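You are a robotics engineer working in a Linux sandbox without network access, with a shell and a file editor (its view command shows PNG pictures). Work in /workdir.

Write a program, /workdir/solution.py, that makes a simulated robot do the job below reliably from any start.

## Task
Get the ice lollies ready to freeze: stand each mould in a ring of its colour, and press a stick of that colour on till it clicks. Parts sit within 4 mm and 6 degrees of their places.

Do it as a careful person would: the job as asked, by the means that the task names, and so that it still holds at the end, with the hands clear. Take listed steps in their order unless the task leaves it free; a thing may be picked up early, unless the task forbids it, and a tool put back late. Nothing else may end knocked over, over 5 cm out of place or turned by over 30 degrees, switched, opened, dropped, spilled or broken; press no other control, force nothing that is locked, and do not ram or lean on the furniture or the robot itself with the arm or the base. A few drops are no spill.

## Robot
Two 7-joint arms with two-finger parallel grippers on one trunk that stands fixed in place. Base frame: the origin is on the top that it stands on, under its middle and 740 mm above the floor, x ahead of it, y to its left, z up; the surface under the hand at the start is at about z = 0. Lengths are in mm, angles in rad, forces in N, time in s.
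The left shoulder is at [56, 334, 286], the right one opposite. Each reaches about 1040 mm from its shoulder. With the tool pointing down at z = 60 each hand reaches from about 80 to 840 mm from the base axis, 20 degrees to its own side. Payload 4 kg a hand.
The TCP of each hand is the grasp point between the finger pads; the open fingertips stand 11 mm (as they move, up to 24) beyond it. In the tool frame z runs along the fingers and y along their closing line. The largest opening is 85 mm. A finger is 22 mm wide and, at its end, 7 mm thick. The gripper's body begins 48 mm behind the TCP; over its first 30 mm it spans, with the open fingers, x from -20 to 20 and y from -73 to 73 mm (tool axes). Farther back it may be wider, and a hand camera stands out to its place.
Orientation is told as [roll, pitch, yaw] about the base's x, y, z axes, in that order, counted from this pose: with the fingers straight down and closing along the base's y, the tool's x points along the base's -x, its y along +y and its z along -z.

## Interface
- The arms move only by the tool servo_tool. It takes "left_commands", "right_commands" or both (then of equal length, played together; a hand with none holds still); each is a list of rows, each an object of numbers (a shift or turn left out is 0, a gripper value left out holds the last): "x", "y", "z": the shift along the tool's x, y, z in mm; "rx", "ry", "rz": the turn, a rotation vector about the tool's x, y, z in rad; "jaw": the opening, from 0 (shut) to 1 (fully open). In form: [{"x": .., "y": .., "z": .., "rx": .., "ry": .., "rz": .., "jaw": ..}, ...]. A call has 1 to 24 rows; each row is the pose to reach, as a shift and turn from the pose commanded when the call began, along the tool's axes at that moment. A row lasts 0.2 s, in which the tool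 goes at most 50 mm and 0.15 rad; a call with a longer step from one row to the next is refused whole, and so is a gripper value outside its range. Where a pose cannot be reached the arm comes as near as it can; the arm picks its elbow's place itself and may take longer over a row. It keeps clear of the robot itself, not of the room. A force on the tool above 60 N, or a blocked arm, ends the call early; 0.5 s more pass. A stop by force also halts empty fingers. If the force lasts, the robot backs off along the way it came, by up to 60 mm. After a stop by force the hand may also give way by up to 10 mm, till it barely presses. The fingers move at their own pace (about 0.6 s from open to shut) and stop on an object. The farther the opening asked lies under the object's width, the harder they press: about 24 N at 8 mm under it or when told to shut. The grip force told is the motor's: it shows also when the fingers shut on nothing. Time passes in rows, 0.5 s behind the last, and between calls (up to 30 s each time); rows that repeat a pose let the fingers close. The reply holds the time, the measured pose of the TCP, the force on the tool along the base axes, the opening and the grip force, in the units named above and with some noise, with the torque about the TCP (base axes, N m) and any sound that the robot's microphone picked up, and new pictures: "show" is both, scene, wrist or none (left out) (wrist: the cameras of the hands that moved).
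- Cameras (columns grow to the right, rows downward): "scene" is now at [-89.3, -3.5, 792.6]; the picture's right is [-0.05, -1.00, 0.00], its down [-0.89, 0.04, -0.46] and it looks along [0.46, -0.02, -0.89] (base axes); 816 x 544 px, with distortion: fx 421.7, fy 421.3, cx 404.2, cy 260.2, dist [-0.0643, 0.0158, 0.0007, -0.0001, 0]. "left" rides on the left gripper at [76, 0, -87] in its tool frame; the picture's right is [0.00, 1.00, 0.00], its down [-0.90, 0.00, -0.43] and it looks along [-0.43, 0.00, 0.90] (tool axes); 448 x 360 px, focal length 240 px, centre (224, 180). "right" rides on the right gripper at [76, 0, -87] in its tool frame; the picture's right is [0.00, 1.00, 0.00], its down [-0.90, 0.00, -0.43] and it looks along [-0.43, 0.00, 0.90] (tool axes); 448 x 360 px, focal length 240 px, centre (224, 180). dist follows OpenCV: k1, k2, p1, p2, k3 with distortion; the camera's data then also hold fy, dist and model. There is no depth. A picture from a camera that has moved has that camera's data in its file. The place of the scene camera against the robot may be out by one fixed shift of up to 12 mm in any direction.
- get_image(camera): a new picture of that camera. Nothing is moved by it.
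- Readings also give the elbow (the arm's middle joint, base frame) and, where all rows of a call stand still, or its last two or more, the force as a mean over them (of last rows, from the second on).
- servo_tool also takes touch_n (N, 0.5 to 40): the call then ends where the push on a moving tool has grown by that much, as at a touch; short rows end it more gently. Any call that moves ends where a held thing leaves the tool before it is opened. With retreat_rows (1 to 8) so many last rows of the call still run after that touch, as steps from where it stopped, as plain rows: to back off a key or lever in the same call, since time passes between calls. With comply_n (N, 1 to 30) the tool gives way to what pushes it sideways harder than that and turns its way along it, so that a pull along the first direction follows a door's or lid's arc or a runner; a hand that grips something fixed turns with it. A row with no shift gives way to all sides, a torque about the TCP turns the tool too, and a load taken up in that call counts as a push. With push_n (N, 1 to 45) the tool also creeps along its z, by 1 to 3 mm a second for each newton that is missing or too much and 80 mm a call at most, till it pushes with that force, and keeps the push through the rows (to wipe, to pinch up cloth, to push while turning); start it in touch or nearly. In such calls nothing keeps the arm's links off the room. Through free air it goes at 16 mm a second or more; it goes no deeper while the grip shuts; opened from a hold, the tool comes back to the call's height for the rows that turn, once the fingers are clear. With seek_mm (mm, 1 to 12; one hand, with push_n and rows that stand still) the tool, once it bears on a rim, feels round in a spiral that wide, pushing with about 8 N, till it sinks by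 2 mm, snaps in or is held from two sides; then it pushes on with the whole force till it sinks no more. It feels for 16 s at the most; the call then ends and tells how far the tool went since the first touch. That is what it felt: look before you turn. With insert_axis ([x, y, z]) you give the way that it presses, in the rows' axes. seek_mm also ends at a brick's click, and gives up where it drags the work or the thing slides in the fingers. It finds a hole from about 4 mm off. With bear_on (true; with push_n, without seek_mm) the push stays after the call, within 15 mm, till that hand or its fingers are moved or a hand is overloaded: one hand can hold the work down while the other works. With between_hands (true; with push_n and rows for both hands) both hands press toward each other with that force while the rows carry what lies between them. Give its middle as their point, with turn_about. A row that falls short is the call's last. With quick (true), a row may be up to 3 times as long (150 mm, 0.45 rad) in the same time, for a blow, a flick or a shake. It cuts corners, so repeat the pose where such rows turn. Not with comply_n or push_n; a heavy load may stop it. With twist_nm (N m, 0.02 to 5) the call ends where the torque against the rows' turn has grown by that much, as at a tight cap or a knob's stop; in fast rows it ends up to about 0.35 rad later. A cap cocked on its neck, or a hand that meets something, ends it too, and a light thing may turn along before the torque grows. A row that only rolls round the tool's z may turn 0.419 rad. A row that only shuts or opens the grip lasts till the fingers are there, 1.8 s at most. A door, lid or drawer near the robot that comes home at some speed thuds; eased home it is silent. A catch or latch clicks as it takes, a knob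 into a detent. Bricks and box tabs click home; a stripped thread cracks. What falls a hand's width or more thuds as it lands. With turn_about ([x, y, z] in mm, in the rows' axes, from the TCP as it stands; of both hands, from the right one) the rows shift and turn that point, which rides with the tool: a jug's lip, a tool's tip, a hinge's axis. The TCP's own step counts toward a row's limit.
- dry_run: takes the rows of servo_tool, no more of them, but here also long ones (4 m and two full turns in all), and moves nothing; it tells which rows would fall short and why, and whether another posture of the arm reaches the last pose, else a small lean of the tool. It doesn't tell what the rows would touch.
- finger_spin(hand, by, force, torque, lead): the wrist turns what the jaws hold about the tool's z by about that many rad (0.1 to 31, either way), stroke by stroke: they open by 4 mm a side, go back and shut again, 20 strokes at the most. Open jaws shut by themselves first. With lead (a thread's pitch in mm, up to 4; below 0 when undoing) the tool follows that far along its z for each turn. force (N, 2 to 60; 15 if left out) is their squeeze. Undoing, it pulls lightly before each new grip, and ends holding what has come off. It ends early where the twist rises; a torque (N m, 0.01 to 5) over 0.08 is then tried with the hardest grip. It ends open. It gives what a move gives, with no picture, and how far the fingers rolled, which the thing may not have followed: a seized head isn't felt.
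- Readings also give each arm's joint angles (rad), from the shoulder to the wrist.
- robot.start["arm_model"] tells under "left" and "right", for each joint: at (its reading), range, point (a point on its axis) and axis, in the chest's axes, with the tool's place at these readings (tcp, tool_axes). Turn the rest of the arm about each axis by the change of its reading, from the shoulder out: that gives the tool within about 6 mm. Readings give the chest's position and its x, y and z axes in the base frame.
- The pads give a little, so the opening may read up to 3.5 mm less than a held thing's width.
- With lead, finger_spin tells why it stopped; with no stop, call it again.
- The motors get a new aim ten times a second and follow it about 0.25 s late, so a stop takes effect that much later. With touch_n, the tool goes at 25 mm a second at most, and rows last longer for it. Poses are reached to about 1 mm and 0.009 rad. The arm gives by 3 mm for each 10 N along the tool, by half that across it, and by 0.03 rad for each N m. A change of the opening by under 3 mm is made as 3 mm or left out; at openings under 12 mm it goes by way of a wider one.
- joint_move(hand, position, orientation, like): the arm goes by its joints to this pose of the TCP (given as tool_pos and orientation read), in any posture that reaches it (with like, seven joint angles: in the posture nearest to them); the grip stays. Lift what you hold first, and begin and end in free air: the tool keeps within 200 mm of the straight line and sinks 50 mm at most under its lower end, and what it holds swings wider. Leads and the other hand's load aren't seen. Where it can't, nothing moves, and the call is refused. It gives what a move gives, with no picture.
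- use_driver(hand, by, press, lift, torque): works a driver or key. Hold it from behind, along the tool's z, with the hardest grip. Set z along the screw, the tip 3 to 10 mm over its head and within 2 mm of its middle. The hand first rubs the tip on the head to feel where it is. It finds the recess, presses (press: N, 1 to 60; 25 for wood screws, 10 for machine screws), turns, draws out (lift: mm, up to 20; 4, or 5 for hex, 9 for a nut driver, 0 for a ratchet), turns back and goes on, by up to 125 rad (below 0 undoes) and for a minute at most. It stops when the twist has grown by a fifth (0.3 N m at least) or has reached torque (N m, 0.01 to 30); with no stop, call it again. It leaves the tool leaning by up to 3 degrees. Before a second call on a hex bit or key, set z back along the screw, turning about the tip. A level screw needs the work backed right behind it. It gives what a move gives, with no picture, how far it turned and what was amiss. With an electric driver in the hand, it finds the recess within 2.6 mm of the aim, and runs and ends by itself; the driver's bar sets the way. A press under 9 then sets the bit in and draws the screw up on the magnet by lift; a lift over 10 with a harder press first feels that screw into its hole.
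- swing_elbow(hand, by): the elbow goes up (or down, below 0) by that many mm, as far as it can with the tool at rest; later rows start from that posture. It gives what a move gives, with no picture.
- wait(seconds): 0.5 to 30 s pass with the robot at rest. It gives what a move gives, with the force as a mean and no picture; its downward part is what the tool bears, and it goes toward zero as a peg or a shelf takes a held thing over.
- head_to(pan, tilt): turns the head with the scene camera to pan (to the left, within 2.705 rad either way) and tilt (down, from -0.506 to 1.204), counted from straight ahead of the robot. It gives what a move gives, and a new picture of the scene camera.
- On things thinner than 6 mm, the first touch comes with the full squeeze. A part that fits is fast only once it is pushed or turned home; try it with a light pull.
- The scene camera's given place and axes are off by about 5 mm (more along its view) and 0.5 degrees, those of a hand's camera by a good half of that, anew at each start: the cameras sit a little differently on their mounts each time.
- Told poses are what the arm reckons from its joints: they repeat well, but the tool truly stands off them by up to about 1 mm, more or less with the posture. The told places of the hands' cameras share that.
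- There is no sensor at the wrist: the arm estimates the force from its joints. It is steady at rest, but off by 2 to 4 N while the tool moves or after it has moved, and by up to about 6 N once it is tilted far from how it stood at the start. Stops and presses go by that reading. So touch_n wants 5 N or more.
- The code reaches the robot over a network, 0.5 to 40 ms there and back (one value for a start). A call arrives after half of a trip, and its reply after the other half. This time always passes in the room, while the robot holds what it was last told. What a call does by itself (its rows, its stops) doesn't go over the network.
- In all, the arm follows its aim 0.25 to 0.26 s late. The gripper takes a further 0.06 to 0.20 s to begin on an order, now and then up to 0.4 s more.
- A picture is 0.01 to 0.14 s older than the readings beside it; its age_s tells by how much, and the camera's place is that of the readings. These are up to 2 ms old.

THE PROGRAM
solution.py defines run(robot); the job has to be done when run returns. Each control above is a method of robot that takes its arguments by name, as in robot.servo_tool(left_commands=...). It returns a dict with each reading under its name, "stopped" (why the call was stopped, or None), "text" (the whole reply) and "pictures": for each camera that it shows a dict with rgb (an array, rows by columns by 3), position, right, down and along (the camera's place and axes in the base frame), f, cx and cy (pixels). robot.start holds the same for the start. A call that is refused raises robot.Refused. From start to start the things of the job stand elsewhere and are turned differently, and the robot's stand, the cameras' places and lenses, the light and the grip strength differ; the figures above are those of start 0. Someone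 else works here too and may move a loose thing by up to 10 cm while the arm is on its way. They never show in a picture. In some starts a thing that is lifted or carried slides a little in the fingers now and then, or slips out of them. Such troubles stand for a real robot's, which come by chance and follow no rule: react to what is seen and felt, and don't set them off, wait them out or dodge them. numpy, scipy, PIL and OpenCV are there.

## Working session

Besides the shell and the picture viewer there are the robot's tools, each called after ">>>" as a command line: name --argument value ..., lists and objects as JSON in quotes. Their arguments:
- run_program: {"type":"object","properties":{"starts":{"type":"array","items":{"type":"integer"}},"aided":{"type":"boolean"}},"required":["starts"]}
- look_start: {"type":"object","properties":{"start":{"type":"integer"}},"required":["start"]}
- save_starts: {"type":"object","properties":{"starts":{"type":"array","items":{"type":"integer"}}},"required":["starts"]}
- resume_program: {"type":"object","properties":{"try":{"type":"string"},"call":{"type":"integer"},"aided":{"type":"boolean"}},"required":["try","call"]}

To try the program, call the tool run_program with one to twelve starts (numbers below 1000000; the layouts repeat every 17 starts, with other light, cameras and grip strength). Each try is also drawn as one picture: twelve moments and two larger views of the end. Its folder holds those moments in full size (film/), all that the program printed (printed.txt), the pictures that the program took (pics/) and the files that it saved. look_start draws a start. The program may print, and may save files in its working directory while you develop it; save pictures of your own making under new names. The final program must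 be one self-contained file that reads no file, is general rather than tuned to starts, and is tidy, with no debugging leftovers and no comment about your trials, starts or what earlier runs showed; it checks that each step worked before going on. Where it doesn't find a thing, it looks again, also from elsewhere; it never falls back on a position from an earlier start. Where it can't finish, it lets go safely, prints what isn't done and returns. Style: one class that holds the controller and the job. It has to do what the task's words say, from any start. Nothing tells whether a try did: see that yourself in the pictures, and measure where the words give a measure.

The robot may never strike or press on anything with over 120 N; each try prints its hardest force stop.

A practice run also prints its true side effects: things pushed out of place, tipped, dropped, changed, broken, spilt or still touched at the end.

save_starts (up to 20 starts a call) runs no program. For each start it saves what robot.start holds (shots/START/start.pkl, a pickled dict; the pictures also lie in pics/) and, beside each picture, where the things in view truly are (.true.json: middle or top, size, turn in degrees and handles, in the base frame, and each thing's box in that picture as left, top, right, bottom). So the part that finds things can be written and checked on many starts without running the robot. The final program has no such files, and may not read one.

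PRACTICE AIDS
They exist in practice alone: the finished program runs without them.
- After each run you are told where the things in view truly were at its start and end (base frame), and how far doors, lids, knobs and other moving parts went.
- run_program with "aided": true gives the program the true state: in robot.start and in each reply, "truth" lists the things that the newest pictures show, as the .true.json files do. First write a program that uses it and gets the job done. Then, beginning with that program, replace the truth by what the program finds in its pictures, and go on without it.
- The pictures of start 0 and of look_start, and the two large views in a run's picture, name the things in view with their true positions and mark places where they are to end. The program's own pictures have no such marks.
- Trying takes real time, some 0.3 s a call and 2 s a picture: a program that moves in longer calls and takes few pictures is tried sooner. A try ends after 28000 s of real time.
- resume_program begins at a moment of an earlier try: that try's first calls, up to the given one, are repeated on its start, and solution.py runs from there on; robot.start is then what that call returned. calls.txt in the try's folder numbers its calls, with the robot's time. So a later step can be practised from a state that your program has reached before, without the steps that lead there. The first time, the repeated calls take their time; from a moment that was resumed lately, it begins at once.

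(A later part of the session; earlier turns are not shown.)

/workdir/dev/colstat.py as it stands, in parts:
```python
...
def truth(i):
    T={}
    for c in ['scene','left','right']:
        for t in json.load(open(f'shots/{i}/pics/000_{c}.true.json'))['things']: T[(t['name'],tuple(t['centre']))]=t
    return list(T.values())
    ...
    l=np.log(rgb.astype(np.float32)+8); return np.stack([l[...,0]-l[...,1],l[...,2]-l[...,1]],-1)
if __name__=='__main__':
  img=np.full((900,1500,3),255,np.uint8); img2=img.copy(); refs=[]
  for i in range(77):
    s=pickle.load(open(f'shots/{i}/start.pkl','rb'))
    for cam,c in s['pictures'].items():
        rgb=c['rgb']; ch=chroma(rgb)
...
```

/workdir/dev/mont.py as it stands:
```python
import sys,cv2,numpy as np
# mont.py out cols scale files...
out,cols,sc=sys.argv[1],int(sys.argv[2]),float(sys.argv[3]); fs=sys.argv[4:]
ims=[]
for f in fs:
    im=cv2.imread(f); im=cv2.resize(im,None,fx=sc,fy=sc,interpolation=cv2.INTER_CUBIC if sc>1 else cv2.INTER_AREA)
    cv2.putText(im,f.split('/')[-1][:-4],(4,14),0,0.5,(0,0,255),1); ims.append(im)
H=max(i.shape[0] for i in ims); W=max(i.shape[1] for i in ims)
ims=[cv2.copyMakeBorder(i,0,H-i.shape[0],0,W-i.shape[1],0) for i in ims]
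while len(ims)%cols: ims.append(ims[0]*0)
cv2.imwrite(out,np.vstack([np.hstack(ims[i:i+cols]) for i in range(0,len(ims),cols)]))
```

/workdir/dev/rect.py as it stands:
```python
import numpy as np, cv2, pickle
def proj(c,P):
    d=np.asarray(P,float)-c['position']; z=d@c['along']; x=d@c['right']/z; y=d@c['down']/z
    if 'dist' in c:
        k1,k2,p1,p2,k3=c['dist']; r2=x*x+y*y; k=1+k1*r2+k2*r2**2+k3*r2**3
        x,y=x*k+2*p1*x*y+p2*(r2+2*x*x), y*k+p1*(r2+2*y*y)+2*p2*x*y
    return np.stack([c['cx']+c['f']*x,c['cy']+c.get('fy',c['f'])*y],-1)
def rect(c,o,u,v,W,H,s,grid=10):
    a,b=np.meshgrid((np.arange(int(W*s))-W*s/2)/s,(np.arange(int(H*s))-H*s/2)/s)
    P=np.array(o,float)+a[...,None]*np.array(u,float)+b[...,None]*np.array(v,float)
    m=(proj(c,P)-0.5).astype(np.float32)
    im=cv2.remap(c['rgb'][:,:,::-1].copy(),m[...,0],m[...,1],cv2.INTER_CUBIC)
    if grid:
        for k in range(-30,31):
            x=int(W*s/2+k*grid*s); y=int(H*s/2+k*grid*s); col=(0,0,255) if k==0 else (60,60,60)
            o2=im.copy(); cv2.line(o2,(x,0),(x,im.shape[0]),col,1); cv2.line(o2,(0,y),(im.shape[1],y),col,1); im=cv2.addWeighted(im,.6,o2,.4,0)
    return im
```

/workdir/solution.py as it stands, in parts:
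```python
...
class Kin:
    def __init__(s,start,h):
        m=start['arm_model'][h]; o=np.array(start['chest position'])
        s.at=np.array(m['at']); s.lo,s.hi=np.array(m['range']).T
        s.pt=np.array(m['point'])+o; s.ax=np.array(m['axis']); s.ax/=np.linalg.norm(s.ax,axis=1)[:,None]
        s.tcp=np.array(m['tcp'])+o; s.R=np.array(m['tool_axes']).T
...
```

View /tmp/a.png

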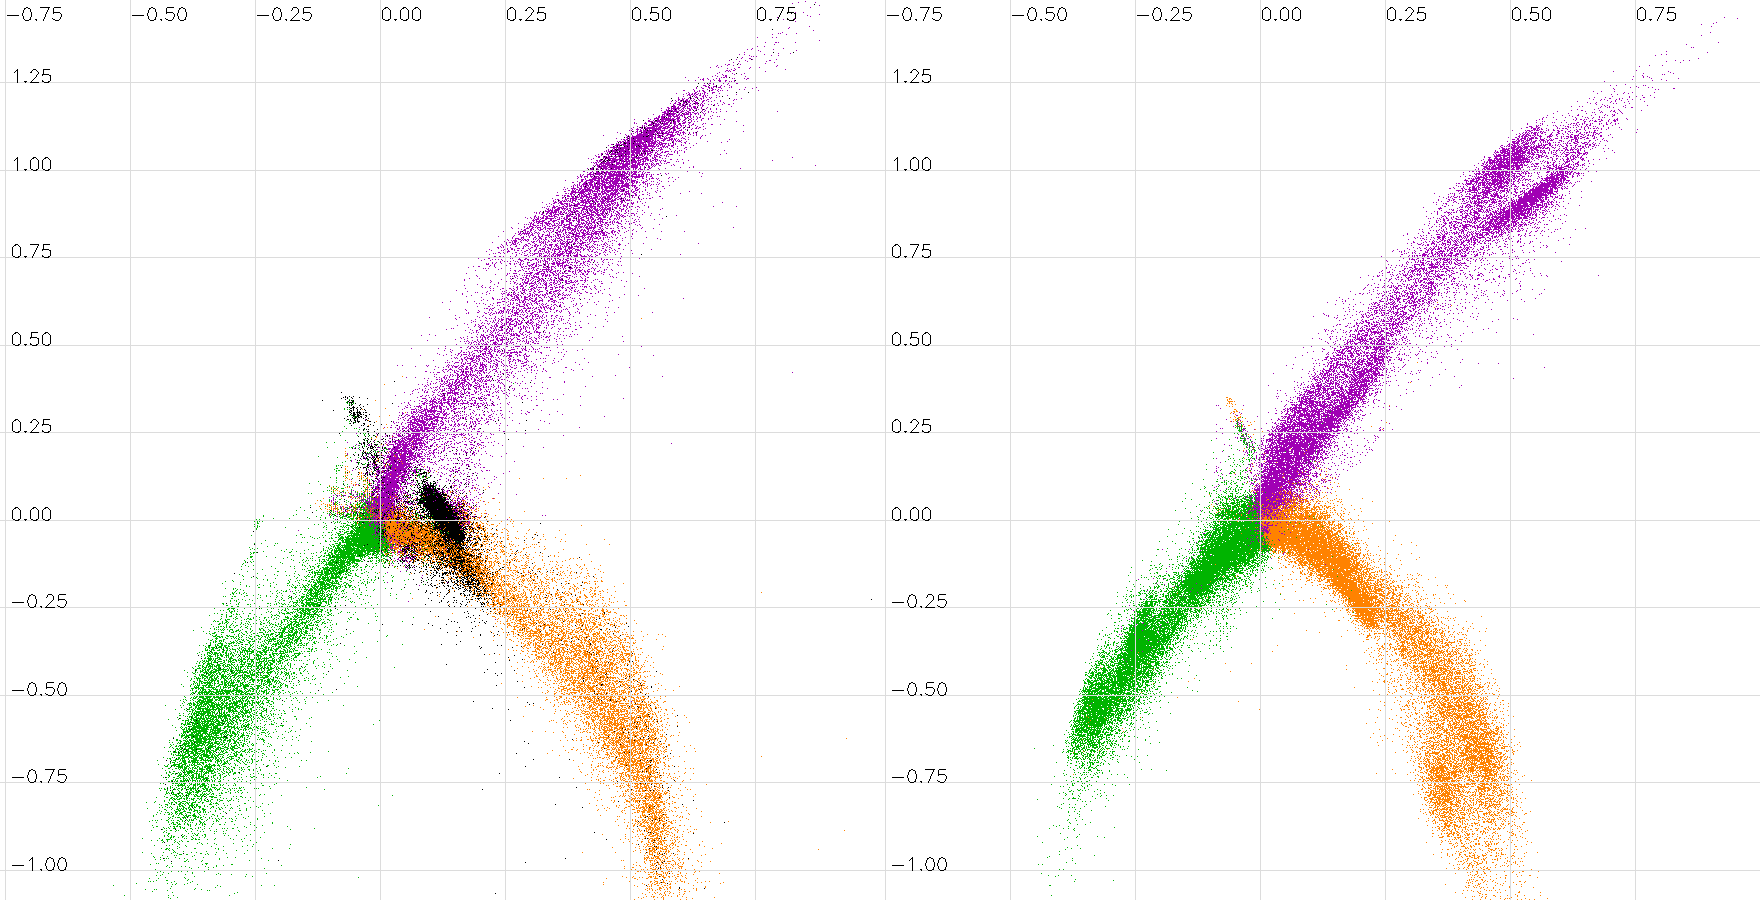

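```bash
mkdir -p /workdir/src; cd /workdir; cat > src/00_head.py <<'EOF'
"""Stand six ice-lolly moulds in the rings of their colours and click a stick onto each.

Lengths are in mm and angles in rad, in the robot's base frame. Moulds and sticks are solids
of revolution, told by a point p and an axis u. A mould's point is the middle of its mouth,
a stick's the middle of the underside of its lid, and u points up when they are in place.
"""
from types import SimpleNamespace

import cv2
import numpy as np
from scipy.spatial.transform import Rotation

UP = np.array([0.0, 0.0, 1.0])
TOOL_DOWN = np.diag([-1.0, 1.0, -1.0])
HANDS = ("left", "right")
COLOURS = ("green", "purple", "orange")

# Solids are stacks of cylinders: (radius, from, to) along the axis.
SOLID = {"mould": ((19.5, -8.0, 0.0), (17.0, -80.0, -8.0)),
         "stick": ((3.5, -59.5, -8.0), (14.0, -8.0, 0.0), (23.0, 0.0, 5.0), (7.0, 5.0, 37.0))}
OPAQUE = {"mould": SOLID["mould"][:1], "stick": SOLID["stick"], "ring": ((28.0, 0.0, 0.0),)}
MOULD_HEIGHT = 80.0
RING_PLACES = np.array([(x, y) for y in (-35.0, 35.0) for x in (-70.0, 0.0, 70.0)])
STAND_SIZE = np.array([220.0, 144.0, 50.0])
SEAT_HEIGHT = 85.0
HOLDER_SIZE = np.array([200.0, 130.0, 60.0])
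LEAFLET_WIDTH, LEAFLET_LENGTH, LEAFLET_LEAN = 420.0, 305.0, 0.52
# A lying stick rests on its lid's edge alone, or also on its tip, or on its handle's end.
STICK_SLOPES = (0.0, 0.33, -0.47)

PLAN_ORIGIN, PLAN_STEP, PLAN_CELLS = np.array([-200.0, -900.0]), 5.0, (270, 360)


class LollyJob:
    """The controller and the job."""

EOF
cat > src/10_geom.py <<'EOF'
    # ------------------------------------------------------------------ geometry

    @staticmethod
    def unit(v):
        return v / np.maximum(np.linalg.norm(v, axis=-1, keepdims=True), 1e-9)

    @staticmethod
    def turn(vector):
        """Rotation matrices of rotation vectors."""
        return Rotation.from_rotvec(vector).as_matrix()

    @staticmethod
    def grid(*values):
        """Every combination of the values, one array for each argument."""
        return [axis.ravel() for axis in np.meshgrid(*values, indexing="ij")]

    @staticmethod
    def heading(yaw, slope=0.0):
        yaw, slope = np.broadcast_arrays(yaw, slope)
        return np.stack([np.cos(yaw) * np.cos(slope), np.sin(yaw) * np.cos(slope), np.sin(slope)], -1)

    @staticmethod
    def depth_below(kind, u):
        """How far a solid reaches below its point when its axis is u."""
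        rise = np.asarray(u)[..., 2]
        flat = np.sqrt(np.maximum(1 - rise ** 2, 0))
        return np.max([r * flat - s * rise for r, *ends in SOLID[kind] for s in ends], axis=0)

    def ring_centres(self, stand):
        """The six rings of a stand at (x, y, yaw)."""
        local = np.column_stack([RING_PLACES, np.full(6, STAND_SIZE[2])])
        return local @ self.turn(stand[2] * UP).T + [stand[0], stand[1], 0]

    def is_over(self, place, size, points, margin=0.0):
        """Which points lie over the footprint of a box that stands at (x, y, yaw)."""
        local = (points - np.array([place[0], place[1], 0])) @ self.turn(place[2] * UP)
        return (np.abs(local[..., :2]) < size[:2] / 2 + margin).all(-1)

EOF
cat > src/20_vision.py <<'EOF'
    # ------------------------------------------------------------------ pictures

    @staticmethod
    def chroma(rgb):
        """Log ratios red/green and blue/green, which do not depend on the brightness."""
        level = np.log(rgb.astype(np.float32) + 8)
        return level[..., 0] - level[..., 1], level[..., 2] - level[..., 1]

    def table_chroma(self, rgb):
        """The commonest yellowish chroma of a picture: the table, as this camera renders it."""
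        red, blue = self.chroma(cv2.blur(rgb, (3, 3)))
        usable = (rgb.max(2) > 90) & (rgb.max(2) < 252)
        counts, reds, blues = np.histogram2d(red[usable], blue[usable], (50, 50), ((-0.2, 0.3), (-0.7, -0.2)))
        i, j = np.unravel_index(cv2.GaussianBlur(counts, (0, 0), 1.5).argmax(), counts.shape)
        return reds[i] + 0.005, blues[j] + 0.005

    def make_view(self, camera, picture):
        """A picture with its corrected camera and, per colour, a map of how much each pixel has it."""
        rgb = picture["rgb"]
        red, blue = self.chroma(rgb)
        red, blue = red - self.balance[camera][0], blue - self.balance[camera][1]
        maps = {"green": (-red - 0.3 * blue) / 0.5,
                "purple": np.minimum((red + 0.05) / 0.45, blue / 0.9),
                "orange": np.minimum(red / 0.42, (red - 0.6 * blue) / 0.78)}
        maps = {name: np.clip(value, 0, 1).astype(np.float32) for name, value in maps.items()}
        coloured = np.max(list(maps.values()), axis=0)
        red, blue = cv2.blur(red, (3, 3)), cv2.blur(blue, (3, 3))
        glare = rgb.max(2) > 250
        table = (red > -0.12) & (red < 0.055) & (blue > -0.2) & (blue < np.where(glare, 0.27, 0.13))
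        neutral = ~table & (blue > 0.13) & (red < 0.06)
        maps["coloured"] = 2 * coloured - 1
        maps["wood"] = np.where((red >= 0.055) & (red < 0.22) & (np.abs(blue) < 0.14), 1, -1).astype(np.float32)
        maps["white"] = (neutral & (rgb.max(2) > 90)).astype(np.float32) - table
        axes = Rotation.from_matrix([picture["right"], picture["down"], picture["along"]]).as_matrix()
        view = SimpleNamespace(
            camera=camera, rgb=rgb.astype(np.float32), maps=maps, coloured=coloured, shape=rgb.shape[:2],
            told=(np.array(picture["position"], float), axes),
            focal=np.array([picture["f"], picture.get("fy", picture["f"])]),
            centre=np.array([picture["cx"], picture["cy"]]) - 0.5,
            lens=np.array(picture.get("dist", np.zeros(5)), float))
        self.mount(view, self.correction[camera])
        view.robot = self.robot_mask(view) & ~table & (coloured < 0.4)
        return view

    def mount(self, view, correction):
        """Set a view's camera to its told place plus a shift and turn along its own axes."""
        position, axes = view.told
        view.eye = position + correction[:3] @ axes
        view.axes = self.turn(correction[3:]) @ axes

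    @staticmethod
    def project(view, points):
        """Pixels of points; those behind the camera or far to its side land off the picture."""
        local = (points - view.eye) @ view.axes.T
        flat = np.clip(local[..., :2] / np.maximum(local[..., 2:], 1e-3), -3, 3)
        if view.lens.any():
            k1, k2, p1, p2, k3 = view.lens
            x, y = flat[..., 0], flat[..., 1]
            r2 = np.minimum(x * x + y * y, 2.5)
            gain = 1 + r2 * (k1 + r2 * (k2 + r2 * k3))
            flat = np.stack([x * gain + 2 * p1 * x * y + p2 * (r2 + 2 * x * x),
                             y * gain + 2 * p2 * x * y + p1 * (r2 + 2 * y * y)], -1)
        return flat * view.focal + view.centre

    @staticmethod
    def on_plane(view, pixels, height):
        """Where the rays of pixels meet a level plane; far away if they miss it."""
        flat = ((pixels - view.centre) / view.focal).reshape(-1, 1, 2)
        flat = cv2.undistortPoints(flat, np.eye(3), view.lens).reshape(-1, 2)
        rays = np.column_stack([flat, np.ones(len(flat))]) @ view.axes
        return view.eye + rays * (max(view.eye[2] - height, 1.0) / np.maximum(-rays[:, 2:], 1e-4))

    @staticmethod
    def sample(image, pixels, outside=0.0):
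        """Interpolated values of an image at pixels."""
        count, width = pixels.size // 2, 512
        padded = np.zeros((count + width - count % width, 2), np.float32)
        padded[:count] = pixels.reshape(-1, 2)
        values = cv2.remap(np.asarray(image, np.float32), padded.reshape(-1, width, 2), None, cv2.INTER_LINEAR,
                           borderMode=cv2.BORDER_CONSTANT, borderValue=(outside,) * 3)
        return values.reshape(len(padded), -1)[:count].reshape(pixels.shape[:-1] + image.shape[2:])

    def paint(self, view, mask, points):
        """Mark the convex hull of points in a mask."""
        points = points[(points - view.eye) @ view.axes[2] > 5]
        if len(points) > 2:
            hull = cv2.convexHull(np.round(self.project(view, points) * 8).astype(np.int32))
            cv2.fillConvexPoly(mask, hull, 1, shift=3)

    def paint_solid(self, view, mask, solid, p, u, margin):
        side = self.unit(np.cross(u, [0.31, 0.83, 0.47]))
        angles = np.linspace(0, 2 * np.pi, 20, endpoint=False)[:, None]
        circle = np.cos(angles) * side + np.sin(angles) * np.cross(u, side)
        for r, low, high in solid:
            self.paint(view, mask, np.vstack([p + s * u + (r + margin) * circle
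                                              for s in (low - margin, high + margin)]))

    def paint_box(self, view, mask, box):
        centre, axes, half = box
        corners = np.column_stack(self.grid(*[np.linspace(-1, 1, 5)] * 3))
        self.paint(view, mask, centre + (corners * half) @ axes.T)

    def robot_mask(self, view):
        """Where the robot may show in a view."""
        mask = np.zeros(view.shape, np.uint8)
        for centre, radius in zip(*self.robot_balls()):
            if (centre - view.eye) @ view.axes[2] > 0.7 * radius + 15:
                self.paint_solid(view, mask, ((radius, -0.6 * radius, 0.6 * radius),), centre,
                                 self.unit(centre - view.eye), 5)
        return mask > 0

    # ------------------------------------------------------------------ outlines

    def outline(self, view, solid, p, u, spacing=3.5):
        """The outline of a solid in n poses: points, outward normals, and which are not inside it."""
        p, u = np.atleast_2d(p)[:, None], np.atleast_2d(u)[:, None]
        to_eye = view.eye - p
        height = (to_eye * u).sum(-1, keepdims=True)
        distance = np.maximum(np.linalg.norm(to_eye - height * u, axis=-1, keepdims=True), 1e-3)
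        near = (to_eye - height * u) / distance
        side = np.cross(u, near)
        height, distance = height[:, 0], distance[:, 0]
        local, normals = [], []
        for r, low, high in solid:
            graze = np.arccos(np.minimum(r / distance, 1))
            count = max(2, round(2.4 * r / spacing))
            arc = (2 * np.arange(count) + 1) / count - 1
            parts = [(np.where(faces, np.pi + arc * (np.pi - graze), arc * graze), np.full(count, s), True)
                     for s, faces in ((high, height > high), (low, height <= low))]
            count = round((high - low) / spacing)
            stations = low + (high - low) * (np.arange(count) + 0.5) / max(count, 1)
            parts += [(sign * graze * np.ones(count), stations, False) for sign in (1, -1)]
            for angle, s, on_cap in parts:
                cos, sin, zero = np.cos(angle), np.sin(angle), np.zeros_like(angle)
                local.append(np.stack([r * cos, r * sin, s + zero], -1))
                normal = np.stack([cos, sin, zero], -1)
                if on_cap:
                    rise = s - height
                    normal = self.unit(np.stack([cos * rise, sin * rise, distance * cos - r], -1))
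                    normal = normal * np.where(rise < 0, -1, 1)[..., None]
                normals.append(normal)
        local, normals = np.concatenate(local, 1), np.concatenate(normals, 1)
        outer = np.ones(local.shape[:2], bool)
        if len(solid) > 1:
            span = np.hypot(height, distance)
            sine, cosine = distance / span, height / span
            beyond = local + 2.5 * normals
            along = beyond[..., 2] * sine - beyond[..., 0] * cosine
            for r, low, high in solid:
                past = (along - np.clip(along, low * sine, high * sine)) / np.maximum(np.abs(cosine), 0.02)
                outer &= past ** 2 + beyond[..., 1] ** 2 > r * r
        frame = np.concatenate([near, side, u], 1)
        return p + local @ frame, normals @ frame, outer

    def contrast(self, view, colour, kind, p, u, spacing=3.5):
        """For n poses: how well the colour fills the outline and stops at it, and the share in sight."""
        points, normals, outer = self.outline(view, OPAQUE[kind], p, u, spacing)
        pixel = np.linalg.norm(points - view.eye, axis=-1, keepdims=True) / view.focal[0]
        inside = self.project(view, points - 2.2 * normals)
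        outside = self.project(view, points + (1.8 + 0.8 * pixel) * normals)
        sight = outer * (1 - self.sample(view.hidden[colour], inside, 1.0))
        step = self.sample(view.maps[colour], inside) - self.sample(view.maps[colour], outside)
        return (step * sight).sum(1) / (sight.sum(1) + 0.12 * outer.sum(1)), sight.sum(1) / outer.sum(1)

    def find_edges(self, view, colour, pixels, normals, reach):
        """How far along its normal from each pixel the colour ends, and how clearly."""
        offsets = np.arange(-reach - 1.5, reach + 1.51, 0.5)
        profile = self.sample(view.maps[colour], pixels[:, None] + offsets[:, None] * normals[:, None], np.nan)
        drop = np.nan_to_num(profile[:, :-6] - profile[:, 6:])
        offsets = offsets[3:-3]
        best = (drop * (1 - 0.35 * (offsets / reach) ** 2)).argmax(1)
        across = offsets[best][:, None] + np.linspace(-2, 2, 9)
        rgb = self.sample(view.rgb, pixels[:, None] + across[..., None] * normals[:, None])
        change = rgb[:, :1] - rgb[:, -1:]
        share = np.clip(((rgb - rgb[:, -1:]) * change).sum(-1) / ((change ** 2).sum(-1) + 1), 0, 1)
        return across[:, 0] + 0.5 * (share.sum(1) - 0.5), drop[np.arange(len(best)), best]

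    def fit(self, outlines, start, spread, reach=8.0):
        """Move parameters from a start, known to a spread, until their outlines lie on colour edges.

        outlines(parameters) lists (view, colour, points, normals, usable). Returns the parameters
        and the number of outline points that an edge supports.
        """
        start, spread = np.array(start, float), np.array(spread, float)

        def trace(values):
            return [(view, colour, self.project(view, points), self.project(view, points + 0.5 * normals), usable,
                     view.focal[0] / np.linalg.norm(points.mean(0) - view.eye))
                    for view, colour, points, normals, usable in outlines(values)]

        values, support = start.copy(), 0
        for search in (reach, reach, reach / 2, reach / 4, 0, 0):
            traced = trace(values)
            moved = [trace(values + 0.01 * step) for step in np.diag(spread)]
            slopes, errors, weights, widths = [], [], [], []
            for k, (view, colour, pixels, outward, usable, scale) in enumerate(traced):
                normals = self.unit(outward - pixels)
                width = max(2.0, round(search * scale))
                error, clarity = self.find_edges(view, colour, pixels, normals, width)
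                slopes.append(np.column_stack([((m[k][2] - pixels) * normals).sum(1) / 0.01 for m in moved]))
                errors.append(error)
                weights.append(usable * np.clip((clarity - 0.2) / 0.3, 0, 1))
                widths.append(np.full(len(error), width))
            slopes, errors, weights, widths = map(np.concatenate, (slopes, errors, weights, widths))
            step = np.zeros(len(values))
            for softness in (1.0, 0.5, 0.25, 0.25):
                trust = weights / (1 + ((errors - slopes @ step) / (softness * widths)) ** 2) ** 2
                step = np.linalg.solve(slopes.T @ (trust[:, None] * slopes) + np.eye(len(values)),
                                       slopes.T @ (trust * errors) - (values - start) / spread)
            values = values + step * spread
            support = (weights * (np.abs(errors - slopes @ step) < 1.0)).sum()
        return values, support

    def fit_solid(self, view, colour, kind, pose, start, spread, reach=8.0):
        """Fit one mould or stick whose (p, u) is pose(parameters); returns p, u and the share supported."""
        def outlines(values):
            points, normals, outer = self.outline(view, OPAQUE[kind], *pose(values), 2.0)
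            return [(view, colour, points[0], normals[0], outer[0])]

        values, support = self.fit(outlines, start, spread, reach)
        _, _, points, normals, outer = outlines(values)[0]
        hidden = self.sample(view.hidden[colour], self.project(view, points - 2 * normals), 1.0)
        return *pose(values), min(support / max((outer * (1 - hidden)).sum(), 0.4 * outer.sum()), 1.0)

    def ring_outlines(self, view, stand):
        points, normals, _ = self.outline(view, OPAQUE["ring"], self.ring_centres(stand), np.tile(UP, (6, 1)))
        free = self.sample(view.covered, self.project(view, points), 1.0) < 0.5
        return [(view, colour, *(part[self.ring_colours == colour].reshape(-1, *part.shape[2:])
                                 for part in (points, normals, free))) for colour in set(self.ring_colours)]

    # ------------------------------------------------------------------ furniture

    def plan_view(self, views, name, height):
        """A map of the views, laid on a level plane and averaged; zero where none sees it."""
        cells = np.column_stack(self.grid(*map(np.arange, PLAN_CELLS))) * PLAN_STEP + PLAN_ORIGIN
        points = np.column_stack([cells, np.full(len(cells), height)])
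        total, weight = np.zeros(len(points)), np.zeros(len(points))
        for view in views:
            pixels = self.project(view, points)
            sight = self.sample(~view.robot, pixels)
            total += sight * self.sample(view.maps[name], pixels)
            weight += sight
        return (total / np.maximum(weight, 1)).reshape(PLAN_CELLS).astype(np.float32)

    def match(self, plan, pattern, radius, yaws):
        """The (x, y, yaw) at which pattern(x, y) agrees best with a plan view, and how well (up to 1)."""
        span = np.arange(-radius, radius + 1, PLAN_STEP)
        x, y = np.meshgrid(span, span, indexing="ij")

        def best_at(yaw):
            kernel = pattern(x * np.cos(yaw) + y * np.sin(yaw), y * np.cos(yaw) - x * np.sin(yaw))
            kernel = (kernel / np.abs(kernel).sum()).astype(np.float32)
            _, score, _, (j, i) = cv2.minMaxLoc(cv2.filter2D(plan, -1, kernel, borderType=cv2.BORDER_CONSTANT))
            return score, *(PLAN_ORIGIN + PLAN_STEP * np.array([i, j])), yaw

        rough = max(map(best_at, yaws))[3]
        score, *place = max(map(best_at, rough + (yaws[1] - yaws[0]) * np.linspace(-0.75, 0.75, 7)))
        return np.array(place), score

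    def find_leaflet(self, view):
        """Find the middle of the leaflet's lower edge and the wall behind it; each yaw points away from us."""
        def foot(x, y):
            beside = (np.abs(y) > LEAFLET_WIDTH / 2 + 15) & (np.abs(y) < LEAFLET_WIDTH / 2 + 55)
            return ((np.abs(y) < LEAFLET_WIDTH / 2) * (np.abs(x) < 30) * np.sign(x)
                    - 3.0 * beside * (x > -10) * (x < 30))

        def edge(x, y):
            return (np.abs(y) < 650) * (np.abs(x) < 30) * np.sign(x)

        plan = self.plan_view([view], "white", 0.0)
        leaflet, score = self.match(plan, foot, 270, np.arange(0, 2 * np.pi, 0.06))
        if score > 0.4:
            self.leaflet = leaflet
            cells = np.column_stack(self.grid(*map(np.arange, PLAN_CELLS))) * PLAN_STEP + PLAN_ORIGIN
            behind = ((cells - leaflet[:2]) @ self.heading(leaflet[2])[:2] > 60).reshape(PLAN_CELLS)
            wall, score = self.match(plan * behind, edge, 660, leaflet[2] + np.arange(-0.3, 0.31, 0.04))
            self.wall = wall if score > 0.1 else leaflet + 195 * np.append(self.heading(leaflet[2])[:2], 0)

    def find_holder(self, views):
        def top(x, y):
            outside = np.maximum(np.abs(x) - HOLDER_SIZE[0] / 2, np.abs(y) - HOLDER_SIZE[1] / 2)
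            return np.where(outside < 0, np.where(outside > -20, 1.0, 0.3), -1.0 * (outside < 20))

        holder, score = self.match(self.plan_view(views, "wood", HOLDER_SIZE[2]), top, 150, np.arange(0, np.pi, 0.08))
        if score > 0.45:
            self.holder = holder
        return score

    def find_stand(self, views):
        """Find the stand anywhere in the views, and the colour of each ring."""
        def rings(x, y):
            radius = np.min([np.hypot(x - a, y - b) for a, b in RING_PLACES], axis=0)
            return 1.3 * (radius > 18) * (radius < 27) - 1.0 * (radius > 29) * (radius < 37)

        plan = self.plan_view(views, "coloured", STAND_SIZE[2])
        stand, score = self.match(plan, rings, 125, np.arange(0, np.pi, 0.06))
        if score < 0.3:
            return False
        if self.stand is not None:
            stand[2] += np.pi * round((self.stand[2] - stand[2]) / np.pi)
        else:
            band = self.ring_centres(stand)[:, None] + 23 * self.heading(np.arange(24) * np.pi / 12)
            votes = [sum(self.sample(view.maps[colour], self.project(view, band)).sum(1) for view in views)
                     for colour in COLOURS]
            self.ring_colours = np.array(COLOURS)[np.argmax(votes, axis=0)]
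        self.stand = stand
        return True

EOF
cat > src/30_things.py <<'EOF'
    # ------------------------------------------------------------------ moulds and sticks

    def box(self, place, size, margin=0.0):
        return np.array([place[0], place[1], size[2] / 2]), self.turn(place[2] * UP), size / 2 + margin

    def leaflet_box(self, margin=0.0):
        axes = self.turn(self.leaflet[2] * UP) @ self.turn([0, LEAFLET_LEAN, 0])
        half = np.array([50, LEAFLET_WIDTH / 2, LEAFLET_LENGTH / 2])
        return np.array([*self.leaflet[:2], 0]) + axes @ (half * [1, 0, 1]), axes, half + margin

    def mark_known(self, view):
        """Mask what cannot be a loose thing: the robot, the leaflet, the rings and what is in them or in hand."""
        covered, known = np.zeros(view.shape, np.uint8), np.zeros(view.shape, np.uint8)
        for thing in self.things:
            if thing.ring is not None or thing is self.held:
                self.paint_solid(view, covered, SOLID[thing.kind], thing.p, thing.u, 2.0)
        if self.leaflet is not None:
            self.paint_box(view, known, self.leaflet_box())
        view.covered = covered
        view.hidden, view.unexplained = {}, {}
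        for colour in COLOURS:
            rings = np.zeros(view.shape, np.uint8)
            for centre in self.ring_centres(self.stand)[self.ring_colours == colour]:
                self.paint_solid(view, rings, OPAQUE["ring"], centre, UP, 3.0)
            other = (view.coloured > 0.6) & (view.maps[colour] < 0.3)
            view.hidden[colour] = (view.robot | other).astype(np.float32)
            view.unexplained[colour] = (view.maps[colour] > 0.6) & ((covered | known | rings) == 0)

    def floor_under(self, points):
        """Height of what carries a thing at these points: table, stand or holder."""
        floor = STAND_SIZE[2] * self.is_over(self.stand, STAND_SIZE, points)
        if self.holder is not None:
            floor = np.maximum(floor, HOLDER_SIZE[2] * self.is_over(self.holder, HOLDER_SIZE, points))
        return floor

    def refit(self, view, thing, reach=8.0):
        """A copy of a resting thing, fitted to a view, with its quality and the size of a pixel at it."""
        p, u = thing.p, thing.u
        if u[2] > 0.95:
            def pose(x):
                return np.array([x[0], x[1], p[2]]), UP
            start, spread = p[:2], (10, 10)
        else:
            floor = p[2] - self.depth_below(thing.kind, u)

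            def pose(x):
                axis = self.heading(x[2], x[3])
                return np.array([x[0], x[1], floor + self.depth_below(thing.kind, axis)]), axis
            start, spread = (p[0], p[1], np.arctan2(u[1], u[0]), np.arcsin(u[2])), (10, 10, 0.2, 0.05)
        p, u, support = self.fit_solid(view, thing.colour, thing.kind, pose, start, spread, reach)
        step, sight = self.contrast(view, thing.colour, thing.kind, p, u)
        return SimpleNamespace(kind=thing.kind, colour=thing.colour, p=p, u=u, ring=None, done=False,
                               quality=(support + step[0]) / 2, sight=sight[0],
                               grain=np.linalg.norm(p - view.eye) / view.focal[0] / max(sight[0], 0.1) ** 2)

    def guess(self, view, colour, blob):
        """The resting mould or stick that best explains a blob of colour, or None."""
        pixels = np.argwhere(blob)[:, ::-1].astype(float)
        middle = self.on_plane(view, pixels.mean(0), 30.0)[0]
        scale = view.focal[0] / np.linalg.norm(middle - view.eye)
        beyond_wall = self.wall is not None and (middle[:2] - self.wall[:2]) @ self.heading(self.wall[2])[:2] > 60
        if len(pixels) < 130 * scale ** 2 or np.abs(middle[:2] - [400, 0]).max() > 850 or beyond_wall:
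            return None
        solid = np.zeros(view.shape, np.uint8)
        cv2.fillConvexPoly(solid, cv2.convexHull(pixels.astype(np.int32)), 1)
        thick = cv2.distanceTransform(blob.astype(np.uint8), cv2.DIST_L2, 3) > min(4.0 * scale, 6.0) - 0.5
        yaws = np.arange(0, 2 * np.pi, np.pi / 24)
        families = [("mould", UP[None], MOULD_HEIGHT, 0.0, solid, 2.0),
                    ("stick", UP[None], 8.0, HOLDER_SIZE[2], blob, 2.5)]
        families += [("stick", self.heading(yaws, slope), None, floor, thick, 3.5)
                     for slope in STICK_SLOPES for floor in (0.0, STAND_SIZE[2], HOLDER_SIZE[2])]
        guesses = []
        for kind, axes, height, floor, seeds, spacing in families:
            seeds = np.argwhere(seeds)[:, ::-1]
            if not len(seeds):
                continue
            height = floor + (height or self.depth_below(kind, axes[0]))
            places = self.on_plane(view, seeds.astype(float), height)
            spacing = max(spacing, np.sqrt(len(seeds) * len(axes) / 5000) / scale)
            places = places[np.unique(np.round(places[:, :2] / spacing), axis=0, return_index=True)[1]]
            places = places[self.floor_under(places) == floor]
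            if len(places):
                p, u = np.repeat(places, len(axes), 0), np.tile(axes, (len(places), 1))
                step, sight = self.contrast(view, colour, kind, p, u, 6.0 if len(axes) > 1 else 3.5)
                best = (step * np.minimum(sight / 0.6, 1)).argmax()
                if step[best] > 0.25:
                    guesses.append(self.refit(view, SimpleNamespace(kind=kind, colour=colour, p=p[best], u=u[best]), 5))
        best = max(guesses, key=lambda thing: thing.quality * min(thing.sight / 0.7, 1), default=None)
        return best if best and best.quality > 0.55 and best.sight > 0.45 else None

    def explain(self, view, thing):
        mask = np.zeros(view.shape, np.uint8)
        self.paint_solid(view, mask, SOLID[thing.kind], thing.p, thing.u, 3.0)
        view.unexplained[thing.colour] &= mask == 0

    def detect(self, view):
        """The moulds and sticks that account for the colour still unexplained in a view."""
        found = []
        for colour in COLOURS:
            for _ in range(3):
                before = len(found)
                joined = cv2.morphologyEx(view.unexplained[colour].astype(np.uint8), cv2.MORPH_CLOSE, np.ones((3, 3)))
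                count, labels, stats, _ = cv2.connectedComponentsWithStats(joined)
                for label in np.flatnonzero(stats[:, cv2.CC_STAT_AREA] > 25)[1:]:
                    blob = (labels == label) & view.unexplained[colour]
                    thing = self.guess(view, colour, blob) if blob.sum() > 20 else None
                    if thing is None or any(np.linalg.norm(thing.p - other.p) < 20 for other in found):
                        view.unexplained[colour] &= ~blob
                    else:
                        self.explain(view, thing)
                        found.append(thing)
                if len(found) == before:
                    break
        return found

EOF
cat > src/40_arm.py <<'EOF'
    # ------------------------------------------------------------------ the arms' model

    def read_arm(self, hand):
        """An arm's joint axes, moved to where they lie with all joints at zero."""
        model = self.robot.start["arm_model"][hand]
        chest = np.array(self.robot.start["chest position"])
        low, high = np.array(model["range"]).T
        arm = SimpleNamespace(points=np.array(model["point"]) + chest, axes=self.unit(np.array(model["axis"])),
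                              tcp=np.array(model["tcp"]) + chest, low=low, high=high,
                              frame=Rotation.from_matrix(np.array(model["tool_axes"]).T).as_matrix())
        arm.tcp, arm.frame, arm.points, arm.axes = (part[0] for part in self.forward(arm, -np.array([model["at"]])))
        return arm

    def forward(self, arm, q):
        """For n postures: the TCP, the tool's axes, and each joint's point and axis."""
        turns = self.turn((q[..., None] * arm.axes).reshape(-1, 3)).reshape(len(q), 7, 3, 3)
        frame, shift, points, axes = np.eye(3)[None], np.zeros((len(q), 3)), [], []
        for i in range(7):
            points.append(frame @ arm.points[i] + shift)
            frame = frame @ turns[:, i]
            axes.append(frame @ arm.axes[i])
            shift = points[-1] - frame @ arm.points[i]
        return frame @ arm.tcp + shift, frame @ arm.frame, np.stack(points, 1), np.stack(axes, 1)

    def follow(self, arm, q, p, R, rounds=3):
        """Postures for the poses, reached from q by the least joint motion, and which of them are sound."""
        for k in range(rounds + 1):
            tcp, frame, points, axes = self.forward(arm, q)
            error = np.hstack([(p - tcp) / 300, Rotation.from_matrix(R @ frame.transpose(0, 2, 1)).as_rotvec()])
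            if k < rounds:
                rates = np.concatenate([np.cross(axes, tcp[:, None] - points) / 300, axes], 2)
                step = (rates @ np.linalg.solve(rates.transpose(0, 2, 1) @ rates + 1e-4 * np.eye(6),
                                                error[..., None]))[..., 0]
                q = q + step / np.maximum(np.abs(step).max(1, keepdims=True) / 0.3, 1)
        return q, (np.linalg.norm(error, axis=1) < 0.004) & (self.joint_room(arm, q) > 0.05)

    @staticmethod
    def joint_room(arm, q):
        """How far postures are from a joint's end, or from a stretched elbow."""
        return np.minimum(np.minimum(q - arm.low, arm.high - q).min(-1), q[..., 3] - 0.25)

    def postures(self, arm, p, R):
        """Rough postures for n poses, with the elbow in several places: the pose's index and the joints."""
        shoulder, elbow, wrist = arm.points[[1, 3, 5]]
        upper, lower = elbow[2] - shoulder[2], wrist[2] - elbow[2]
        index, swivel, flip_shoulder, flip_wrist = self.grid(
            np.arange(len(p)), (0.0, -0.4, 0.4, -0.8, 0.8, -1.2, 1.2), (0, 1), (0, 1))
        reach = (p - (arm.tcp[2] - wrist[2]) * R[:, :, 2] - shoulder)[index]
        length = np.linalg.norm(reach, axis=1)
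        bend = np.arccos(np.clip((length ** 2 - upper ** 2 - lower ** 2) / (2 * upper * lower), -1, 1))
        ahead = self.unit(reach)
        level = self.unit(np.cross(UP, ahead))
        hinge = np.cos(swivel)[:, None] * level + np.sin(swivel)[:, None] * np.cross(ahead, level)
        lift = np.arctan2(lower * np.sin(bend), upper + lower * np.cos(bend))[:, None]
        along = np.cos(lift) * ahead + np.sin(lift) * np.cross(ahead, hinge)
        upper_frame = np.stack([np.cross(hinge, along), hinge, along], 2)
        wrist_turn = (upper_frame @ self.turn(bend[:, None] * [0, 1, 0])).transpose(0, 2, 1) @ R[index] @ arm.frame.T

        def euler(m, flip):
            sign = 1 - 2 * flip
            return (np.arctan2(sign * m[:, 1, 2], sign * m[:, 0, 2]), sign * np.arccos(np.clip(m[:, 2, 2], -1, 1)),
                    np.arctan2(sign * m[:, 2, 1], -sign * m[:, 2, 0]))

        q = np.column_stack([*euler(upper_frame, flip_shoulder), bend, *euler(wrist_turn, flip_wrist)])
        q = q * np.sign(arm.axes.sum(1))
        sound = self.joint_room(arm, q) > 0.04
        return index[sound], q[sound]

    @staticmethod
    def fingertip(gap):
        """How far the fingertips stand beyond the TCP at an opening."""
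        return np.sqrt(57.15 ** 2 - (gap / 2 - 5.5) ** 2) - 32.5

    def hand_balls(self, gap):
        """Balls (x, y, z, radius) in the tool's frame that enclose the hand at an opening."""
        tip, half = self.fingertip(gap), gap / 2
        balls = [(0, 0, z, 40) for z in (-125, -165, -205, -245)]
        balls += [(0, 0, -310, 57), (79, 0, -100, 21), (52, 0, -115, 12), (-42, 0, -97, 20), (-42, 0, -113, 19)]
        balls += [(50, y, -156, 25) for y in (-28, 0, 28)]
        for side in (-1, 1):
            balls += [(x, side * (half + 3.5), tip - 4, 4.5) for x in (-7, 7)]
            balls += [(x, side * (half + 7), tip - back, 7.5) for x in (-4, 4) for back in (13, 26)]
            balls += [(0, side * (half + 12), tip - 47, 19), (0, side * (half / 2 + 38), tip / 2 - 71, 16),
                      (0, side * (53 + half / 6), -85, 16), (0, side * 18, -72, 26)]
        return np.array(balls, float)

    def body(self, hand, q, balls):
        """Centres and radii of balls that enclose an arm, and the given balls on its tool, for n postures."""
        tcp, frame, points, _ = self.forward(self.arms[hand], q)
        shares = np.array([0.25, 0.45, 0.65, 0.85, 1.0])[:, None]
        shoulder, elbow, wrist = (points[:, i, None] for i in (1, 3, 5))
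        centres = np.concatenate([shoulder + shares * (elbow - shoulder), elbow + shares[:4] * (wrist - elbow),
                                  tcp[:, None] + balls[:, :3] @ frame.transpose(0, 2, 1)], 1)
        return centres, np.concatenate([[60, 58, 58, 60, 68, 55, 52, 50, 52], balls[:, 3]])

    def joints(self, hand):
        return np.array(self.state[hand + "_joint angles"], float)

    def pose(self, hand):
        turn = Rotation.from_euler("xyz", self.state[hand + "_orientation"]).as_matrix()
        return np.array(self.state[hand + "_tool_pos"], float), turn @ TOOL_DOWN

    def gap(self, hand):
        return float(np.clip(self.state[hand + "_finger_gap"], 0, 85))

    def arm_balls(self, hand):
        """Centres and radii of balls that enclose an arm as it stands."""
        centres, radii = self.body(hand, self.joints(hand)[None], self.hand_balls(self.gap(hand)))
        return centres[0], radii

    def robot_balls(self):
        """Centres and radii of balls that enclose the whole robot as it stands."""
        centres, radii = map(list, zip(*map(self.arm_balls, HANDS)))
        for p, u, (r, low, high) in self.fixed_cylinders():
            stations = np.linspace(low, high, int((high - low) / r) + 2)
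            centres.append(p + stations[:, None] * u)
            radii.append(np.full(len(stations), r))
        return np.vstack(centres), np.concatenate(radii)

    def fixed_cylinders(self):
        """The parts of the robot that stay in place: the head's foot and post, and each arm's column."""
        cylinders = [(np.zeros(3), UP, (55.0, 0.0, 110.0)),
                     (np.array([0, 0, 125.0]), np.array([1.0, 0, 0]), (38.0, -110.0, 55.0)),
                     (np.array([-60.0, 0, 0]), UP, (35.0, 110.0, 700.0))]
        for arm in self.arms.values():
            foot = arm.points[0] * [1, 1, 0]
            cylinders += [(foot, UP, (50.0, 0.0, 220.0)), (foot, UP, (68.0, 220.0, 335.0))]
        return cylinders

EOF
cat > src/05_init.py <<'EOF'
    def __init__(self, robot):
        self.robot = robot
        self.state = robot.start
        self.arms = {hand: self.read_arm(hand) for hand in HANDS}
        self.balance = {camera: self.table_chroma(picture["rgb"])
                        for camera, picture in robot.start["pictures"].items()}
        self.correction = {camera: np.zeros(6) for camera in self.balance}
        self.stand = self.ring_colours = self.holder = self.leaflet = self.wall = None
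        self.things = []
        self.held = None

EOF
cat > dev/build.sh <<'EOF'
#!/bin/bash
cd /workdir; cat src/*.py > dev/core.py
if [ "$1" = final ]; then cp dev/core.py solution.py; elif [ "$1" = debug ]; then cat dev/core.py dev/harness.py > solution.py; fi
EOF
chmod +x dev/build.sh; dev/build.sh
cat > dev/test_shots.py <<'EOF'
import sys; sys.path.insert(0,'dev')
from core import *; import pickle, time
from colstat import truth
def true_pose(t):
    c=np.array(t['centre']); tilt=np.radians(t['tilt']); yaw=np.radians(t['yaw'])
    u=np.array([-np.cos(yaw)*np.sin(tilt),-np.sin(yaw)*np.sin(tilt),np.cos(tilt)])
    return (c+u*(40 if 'mould' in t['name'] else 11.5)),u
def draw(j,v,things):
    im=v.rgb[:,:,::-1].astype(np.uint8).copy(); im[v.robot]=im[v.robot]*0.6+np.array([100,0,0])
    im=cv2.resize(im,None,fx=2,fy=2,interpolation=cv2.INTER_CUBIC)
    def pts(P,col):
        for x,y in j.project(v,P.reshape(-1,3)):
            if 0<=x<v.shape[1] and 0<=y<v.shape[0]: cv2.circle(im,(int(2*x+1),int(2*y+1)),1,col,-1)
    def box(b,col):
        c,A,h=b; t=np.linspace(-1,1,40)
        for k in range(3):
            for a in(-1,1):
                for bb in(-1,1):
                    L=np.zeros((40,3)); L[:,k]=t; L[:,(k+1)%3]=a; L[:,(k+2)%3]=bb; pts(c+(L*h)@A.T,col)
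    for t in things:
        P,N,o=j.outline(v,OPAQUE[t.kind],t.p,t.u,2.); pts(P[o],(0,0,255))
        x,y=j.project(v,t.p); cv2.putText(im,'%s %.2f'%(t.kind[0],getattr(t,'quality',0)),(int(2*x+20),int(2*y-20)),0,.5,(0,0,0),1)
    if j.stand is not None: pts(j.outline(v,OPAQUE['ring'],j.ring_centres(j.stand),np.tile(UP,(6,1)))[0],(255,0,0))
    if j.holder is not None: box(j.box(j.holder,HOLDER_SIZE),(255,0,0))
    if j.leaflet is not None: box(j.leaflet_box(),(255,0,255))
    if j.wall is not None: pts(np.array([*j.wall[:2],0])+np.linspace(-900,900,200)[:,None]*j.heading(j.wall[2]+np.pi/2),(0,0,255))
    return im
if __name__=='__main__':
  for i in map(int,sys.argv[1:]):
    t0=time.time(); s=pickle.load(open(f'shots/{i}/start.pkl','rb')); j=LollyJob(SimpleNamespace(start=s)); T=truth(i); N={t['name']:t for t in T}
    V=[j.make_view(c,s['pictures'][c]) for c in('scene','left','right')]
    j.find_leaflet(V[0]); ok=j.find_stand(V[:1]); hs=j.find_holder(V); t1=time.time()
    lf=N['leaflet']; a=np.radians(lf['yaw']+90); e=np.array(lf['centre'][:2])-96.5*np.array([np.cos(a),np.sin(a)])
    ang=lambda a,b,m:((np.degrees(a)-b+m/2)%m-m/2)
    out='%d leaf %s %.0f wall %.0f@%.0f stand %s %.0f holder %s %.0f %.2f'%(i,(j.leaflet[:2]-e).round(),ang(j.leaflet[2],lf['yaw']+90,360),j.wall[:2]@j.heading(j.wall[2])[:2],np.degrees(j.wall[2]),(j.stand[:2]-N['lolly stand']['centre'][:2]).round(),ang(j.stand[2],N['lolly stand']['yaw'],180),None if j.holder is None else (j.holder[:2]-N['stick holder']['centre'][:2]).round(),0 if j.holder is None else ang(j.holder[2],N['stick holder']['yaw'],180),hs)
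    ims=[]; hit=set()
    for v in V:
        j.mark_known(v); j.stand,_=j.fit(lambda x:j.ring_outlines(v,x),j.stand,(10,10,.1),12); j.mark_known(v)
        F=j.detect(v); ims.append(draw(j,v,F)); out+=' | %s %d'%(v.camera[0],len(F))
        for f in F:
            c=[(np.linalg.norm(true_pose(t)[0]-f.p),np.degrees(np.arccos(min(1,true_pose(t)[1]@f.u))),k) for k,t in enumerate(T) if t['name']==f.colour+' lolly '+f.kind]
            d,an,k=min(c) if c else (999,0,0)
            if d>30 or an>12: out+=' BAD(%s %s %s d%.0f a%.0f q%.2f s%.2f)'%(f.colour,f.kind,f.p.round(),d,an,f.quality,f.sight)
            else: hit.add(k)
    out+=' miss '+','.join(t['name'][0]+t['name'][-5:]+str([int(x) for x in t['centre'][:2]]) for k,t in enumerate(T) if k not in hit and t['name'][-5:] in('mould','stick'))
    print(out,'t %.1f %.1f'%(t1-t0,time.time()-t1),flush=True)
    cv2.imwrite(f'/tmp/det{i}.png',ims[0]); cv2.imwrite(f'/tmp/detw{i}.png',np.hstack(ims[1:]))
EOF
python3 dev/test_shots.py 0 1 2 3 4 5 6 7 8 9 10 11 12 13 14 15 16
```

```text
0 leaf [ 209. -448.] -2 wall 875@-0 stand [-10.  -2.] -1 holder [5. 5.] 2 0.72 | s 15 BAD(green mould [ 579. -117.   80.] d315 a0 q0.74 s0.47) BAD(purple mould [ 641. -202.   80.] d333 a0 q0.72 s0.68) BAD(orange mould [ 585. -192.   80.] d424 a0 q0.73 s0.53) | l 4 | r 9 BAD(green mould [ 661. -160.   80.] d376 a0 q0.55 s1.00) BAD(purple mould [ 660. -209.   80.] d347 a0 q0.68 s0.62) BAD(orange mould [ 602. -197.   80.] d434 a0 q0.75 s0.46) miss  t 1.1 10.5
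1 leaf [ 7. -2.] -0 wall 780@-0 stand [5. 5.] -1 holder None 0 0.43 | s 12 BAD(green stick [ 281. -397.   23.] d53 a115 q0.83 s0.73) BAD(green mould [ 243. -419.   80.] d735 a0 q0.74 s1.00) BAD(purple stick [ 165. -173.   22.] d10 a16 q0.81 s0.75) | l 4 | r 2 miss gstick[255, -384],pstick[151, -190],gstick[270, -475] t 1.1 4.5
2 leaf [280. 504.] 2 wall 910@-0 stand [14.  3.] 1 holder [5. 5.] -1 0.72 | s 18 BAD(green mould [618.   1.  80.] d154 a0 q0.63 s0.48) BAD(green mould [ 623. -198.   80.] d187 a0 q0.74 s0.57) BAD(green mould [ 566. -148.   80.] d111 a0 q0.70 s0.46) BAD(purple mould [619. -82.  80.] d473 a0 q0.61 s0.46) BAD(purple mould [ 623. -241.   80.] d581 a0 q0.67 s0.79) BAD(purple mould [ 567. -185.   80.] d502 a0 q0.70 s0.50) | l 3 | r 2 miss  t 1.1 8.6
3 leaf [-16.   1.] -1 wall 760@-0 stand [-15. -10.] -1 holder [-271.  939.] 88 0.54 | s 12 BAD(purple stick [ 263. -238.   24.] d49 a119 q0.73 s0.75) BAD(orange stick [ 259. -169.   24.] d48 a118 q0.57 s0.71) | l 3 | r 4 miss ostick[253, -151],pstick[256, -215] t 1.0 4.5
4 leaf [15. 14.] -1 wall 844@359 stand [11.  3.] -1 holder [10.  5.] -3 0.83 | s 12 BAD(purple stick [ 301. -164.   83.] d17 a116 q0.83 s0.69) | l 3 | r 4 miss  t 1.0 4.4
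5 leaf [ 0. -3.] -0 wall 825@0 stand [-1. -2.] -0 holder [0. 0.] -1 0.64 | s 12 | l 3 | r 2 miss  t 1.0 3.9
6 leaf [12.  6.] 0 wall 839@-1 stand [5. 2.] 0 holder [0. 0.] -3 0.72 | s 12 BAD(orange stick [ 301. -140.   83.] d16 a116 q0.73 s0.70) | l 4 | r 4 BAD(purple stick [ 502. -285.   22.] d8 a20 q0.72 s1.00) miss  t 1.0 4.5
7 leaf [ 210. -292.] 71 wall 476@90 stand [ 5. -8.] -0 holder [0. 5.] -1 0.64 | s 11 BAD(green mould [ 564. -240.   80.] d356 a0 q0.75 s0.48) | l 4 | r 3 BAD(orange stick [ 320. -339.   23.] d2 a21 q0.72 s0.76) miss  t 1.0 6.0
8 leaf [16.  6.] 0 wall 840@-0 stand [12.  4.] -0 holder [-295. -455.] 4 0.61 | s 12 BAD(purple mould [ 461. -395.   80.] d683 a0 q0.73 s0.78) BAD(purple stick [ 416. -286.   23.] d63 a116 q0.75 s0.74) | l 6 | r 3 miss pstick[375, -270] t 1.0 5.2
9 leaf [ 4. -3.] -0 wall 835@360 stand [4. 4.] 0 holder [0. 0.] -3 0.74 | s 11 BAD(orange stick [ 297. -202.   83.] d18 a116 q0.75 s0.72) | l 2 | r 2 miss pstick[161, -387] t 1.0 3.5
10 leaf [  5. -19.] -1 wall 833@1 stand [ 2. -8.] -0 holder [ 5. 10.] 3 0.65 | s 12 BAD(green mould [ 194. -551.   80.] d666 a0 q0.67 s0.77) BAD(purple stick [ 409. -511.   23.] d69 a117 q0.66 s1.00) | l 5 | r 4 BAD(orange stick [ 480. -514.   24.] d4 a25 q0.74 s1.00) miss gstick[205, -568],pstick[375, -470] t 1.0 5.6
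11 leaf [-7. 11.] 1 wall 820@361 stand [-5. 11.] 0 holder [0. 0.] -3 0.66 | s 12 | l 4 | r 1 miss  t 1.0 4.1Traceback (most recent call last):
  File "/workdir/dev/test_shots.py", line 35, in <module>
    out='%d leaf %s %.0f wall %.0f@%.0f stand %s %.0f holder %s %.0f %.2f'%(i,(j.leaflet[:2]-e).round(),ang(j.leaflet[2],lf['yaw']+90,360),j.wall[:2]@j.heading(j.wall[2])[:2],np.degrees(j.wall[2]),(j.stand[:2]-N['lolly stand']['centre'][:2]).round(),ang(j.stand[2],N['lolly stand']['yaw'],180),None if j.holder is None else (j.holder[:2]-N['stick holder']['centre'][:2]).round(),0 if j.holder is None else ang(j.holder[2],N['stick holder']['yaw'],180),hs)
                                                                                                                                                                                                      ~~~~~~~^^^^
TypeError: 'NoneType' object is not subscriptable
```

```bash
cd /workdir; python3 dev/mont.py /tmp/a.png 1 0.9 /tmp/det1.png /tmp/det4.png
```

```text
(no output)
```

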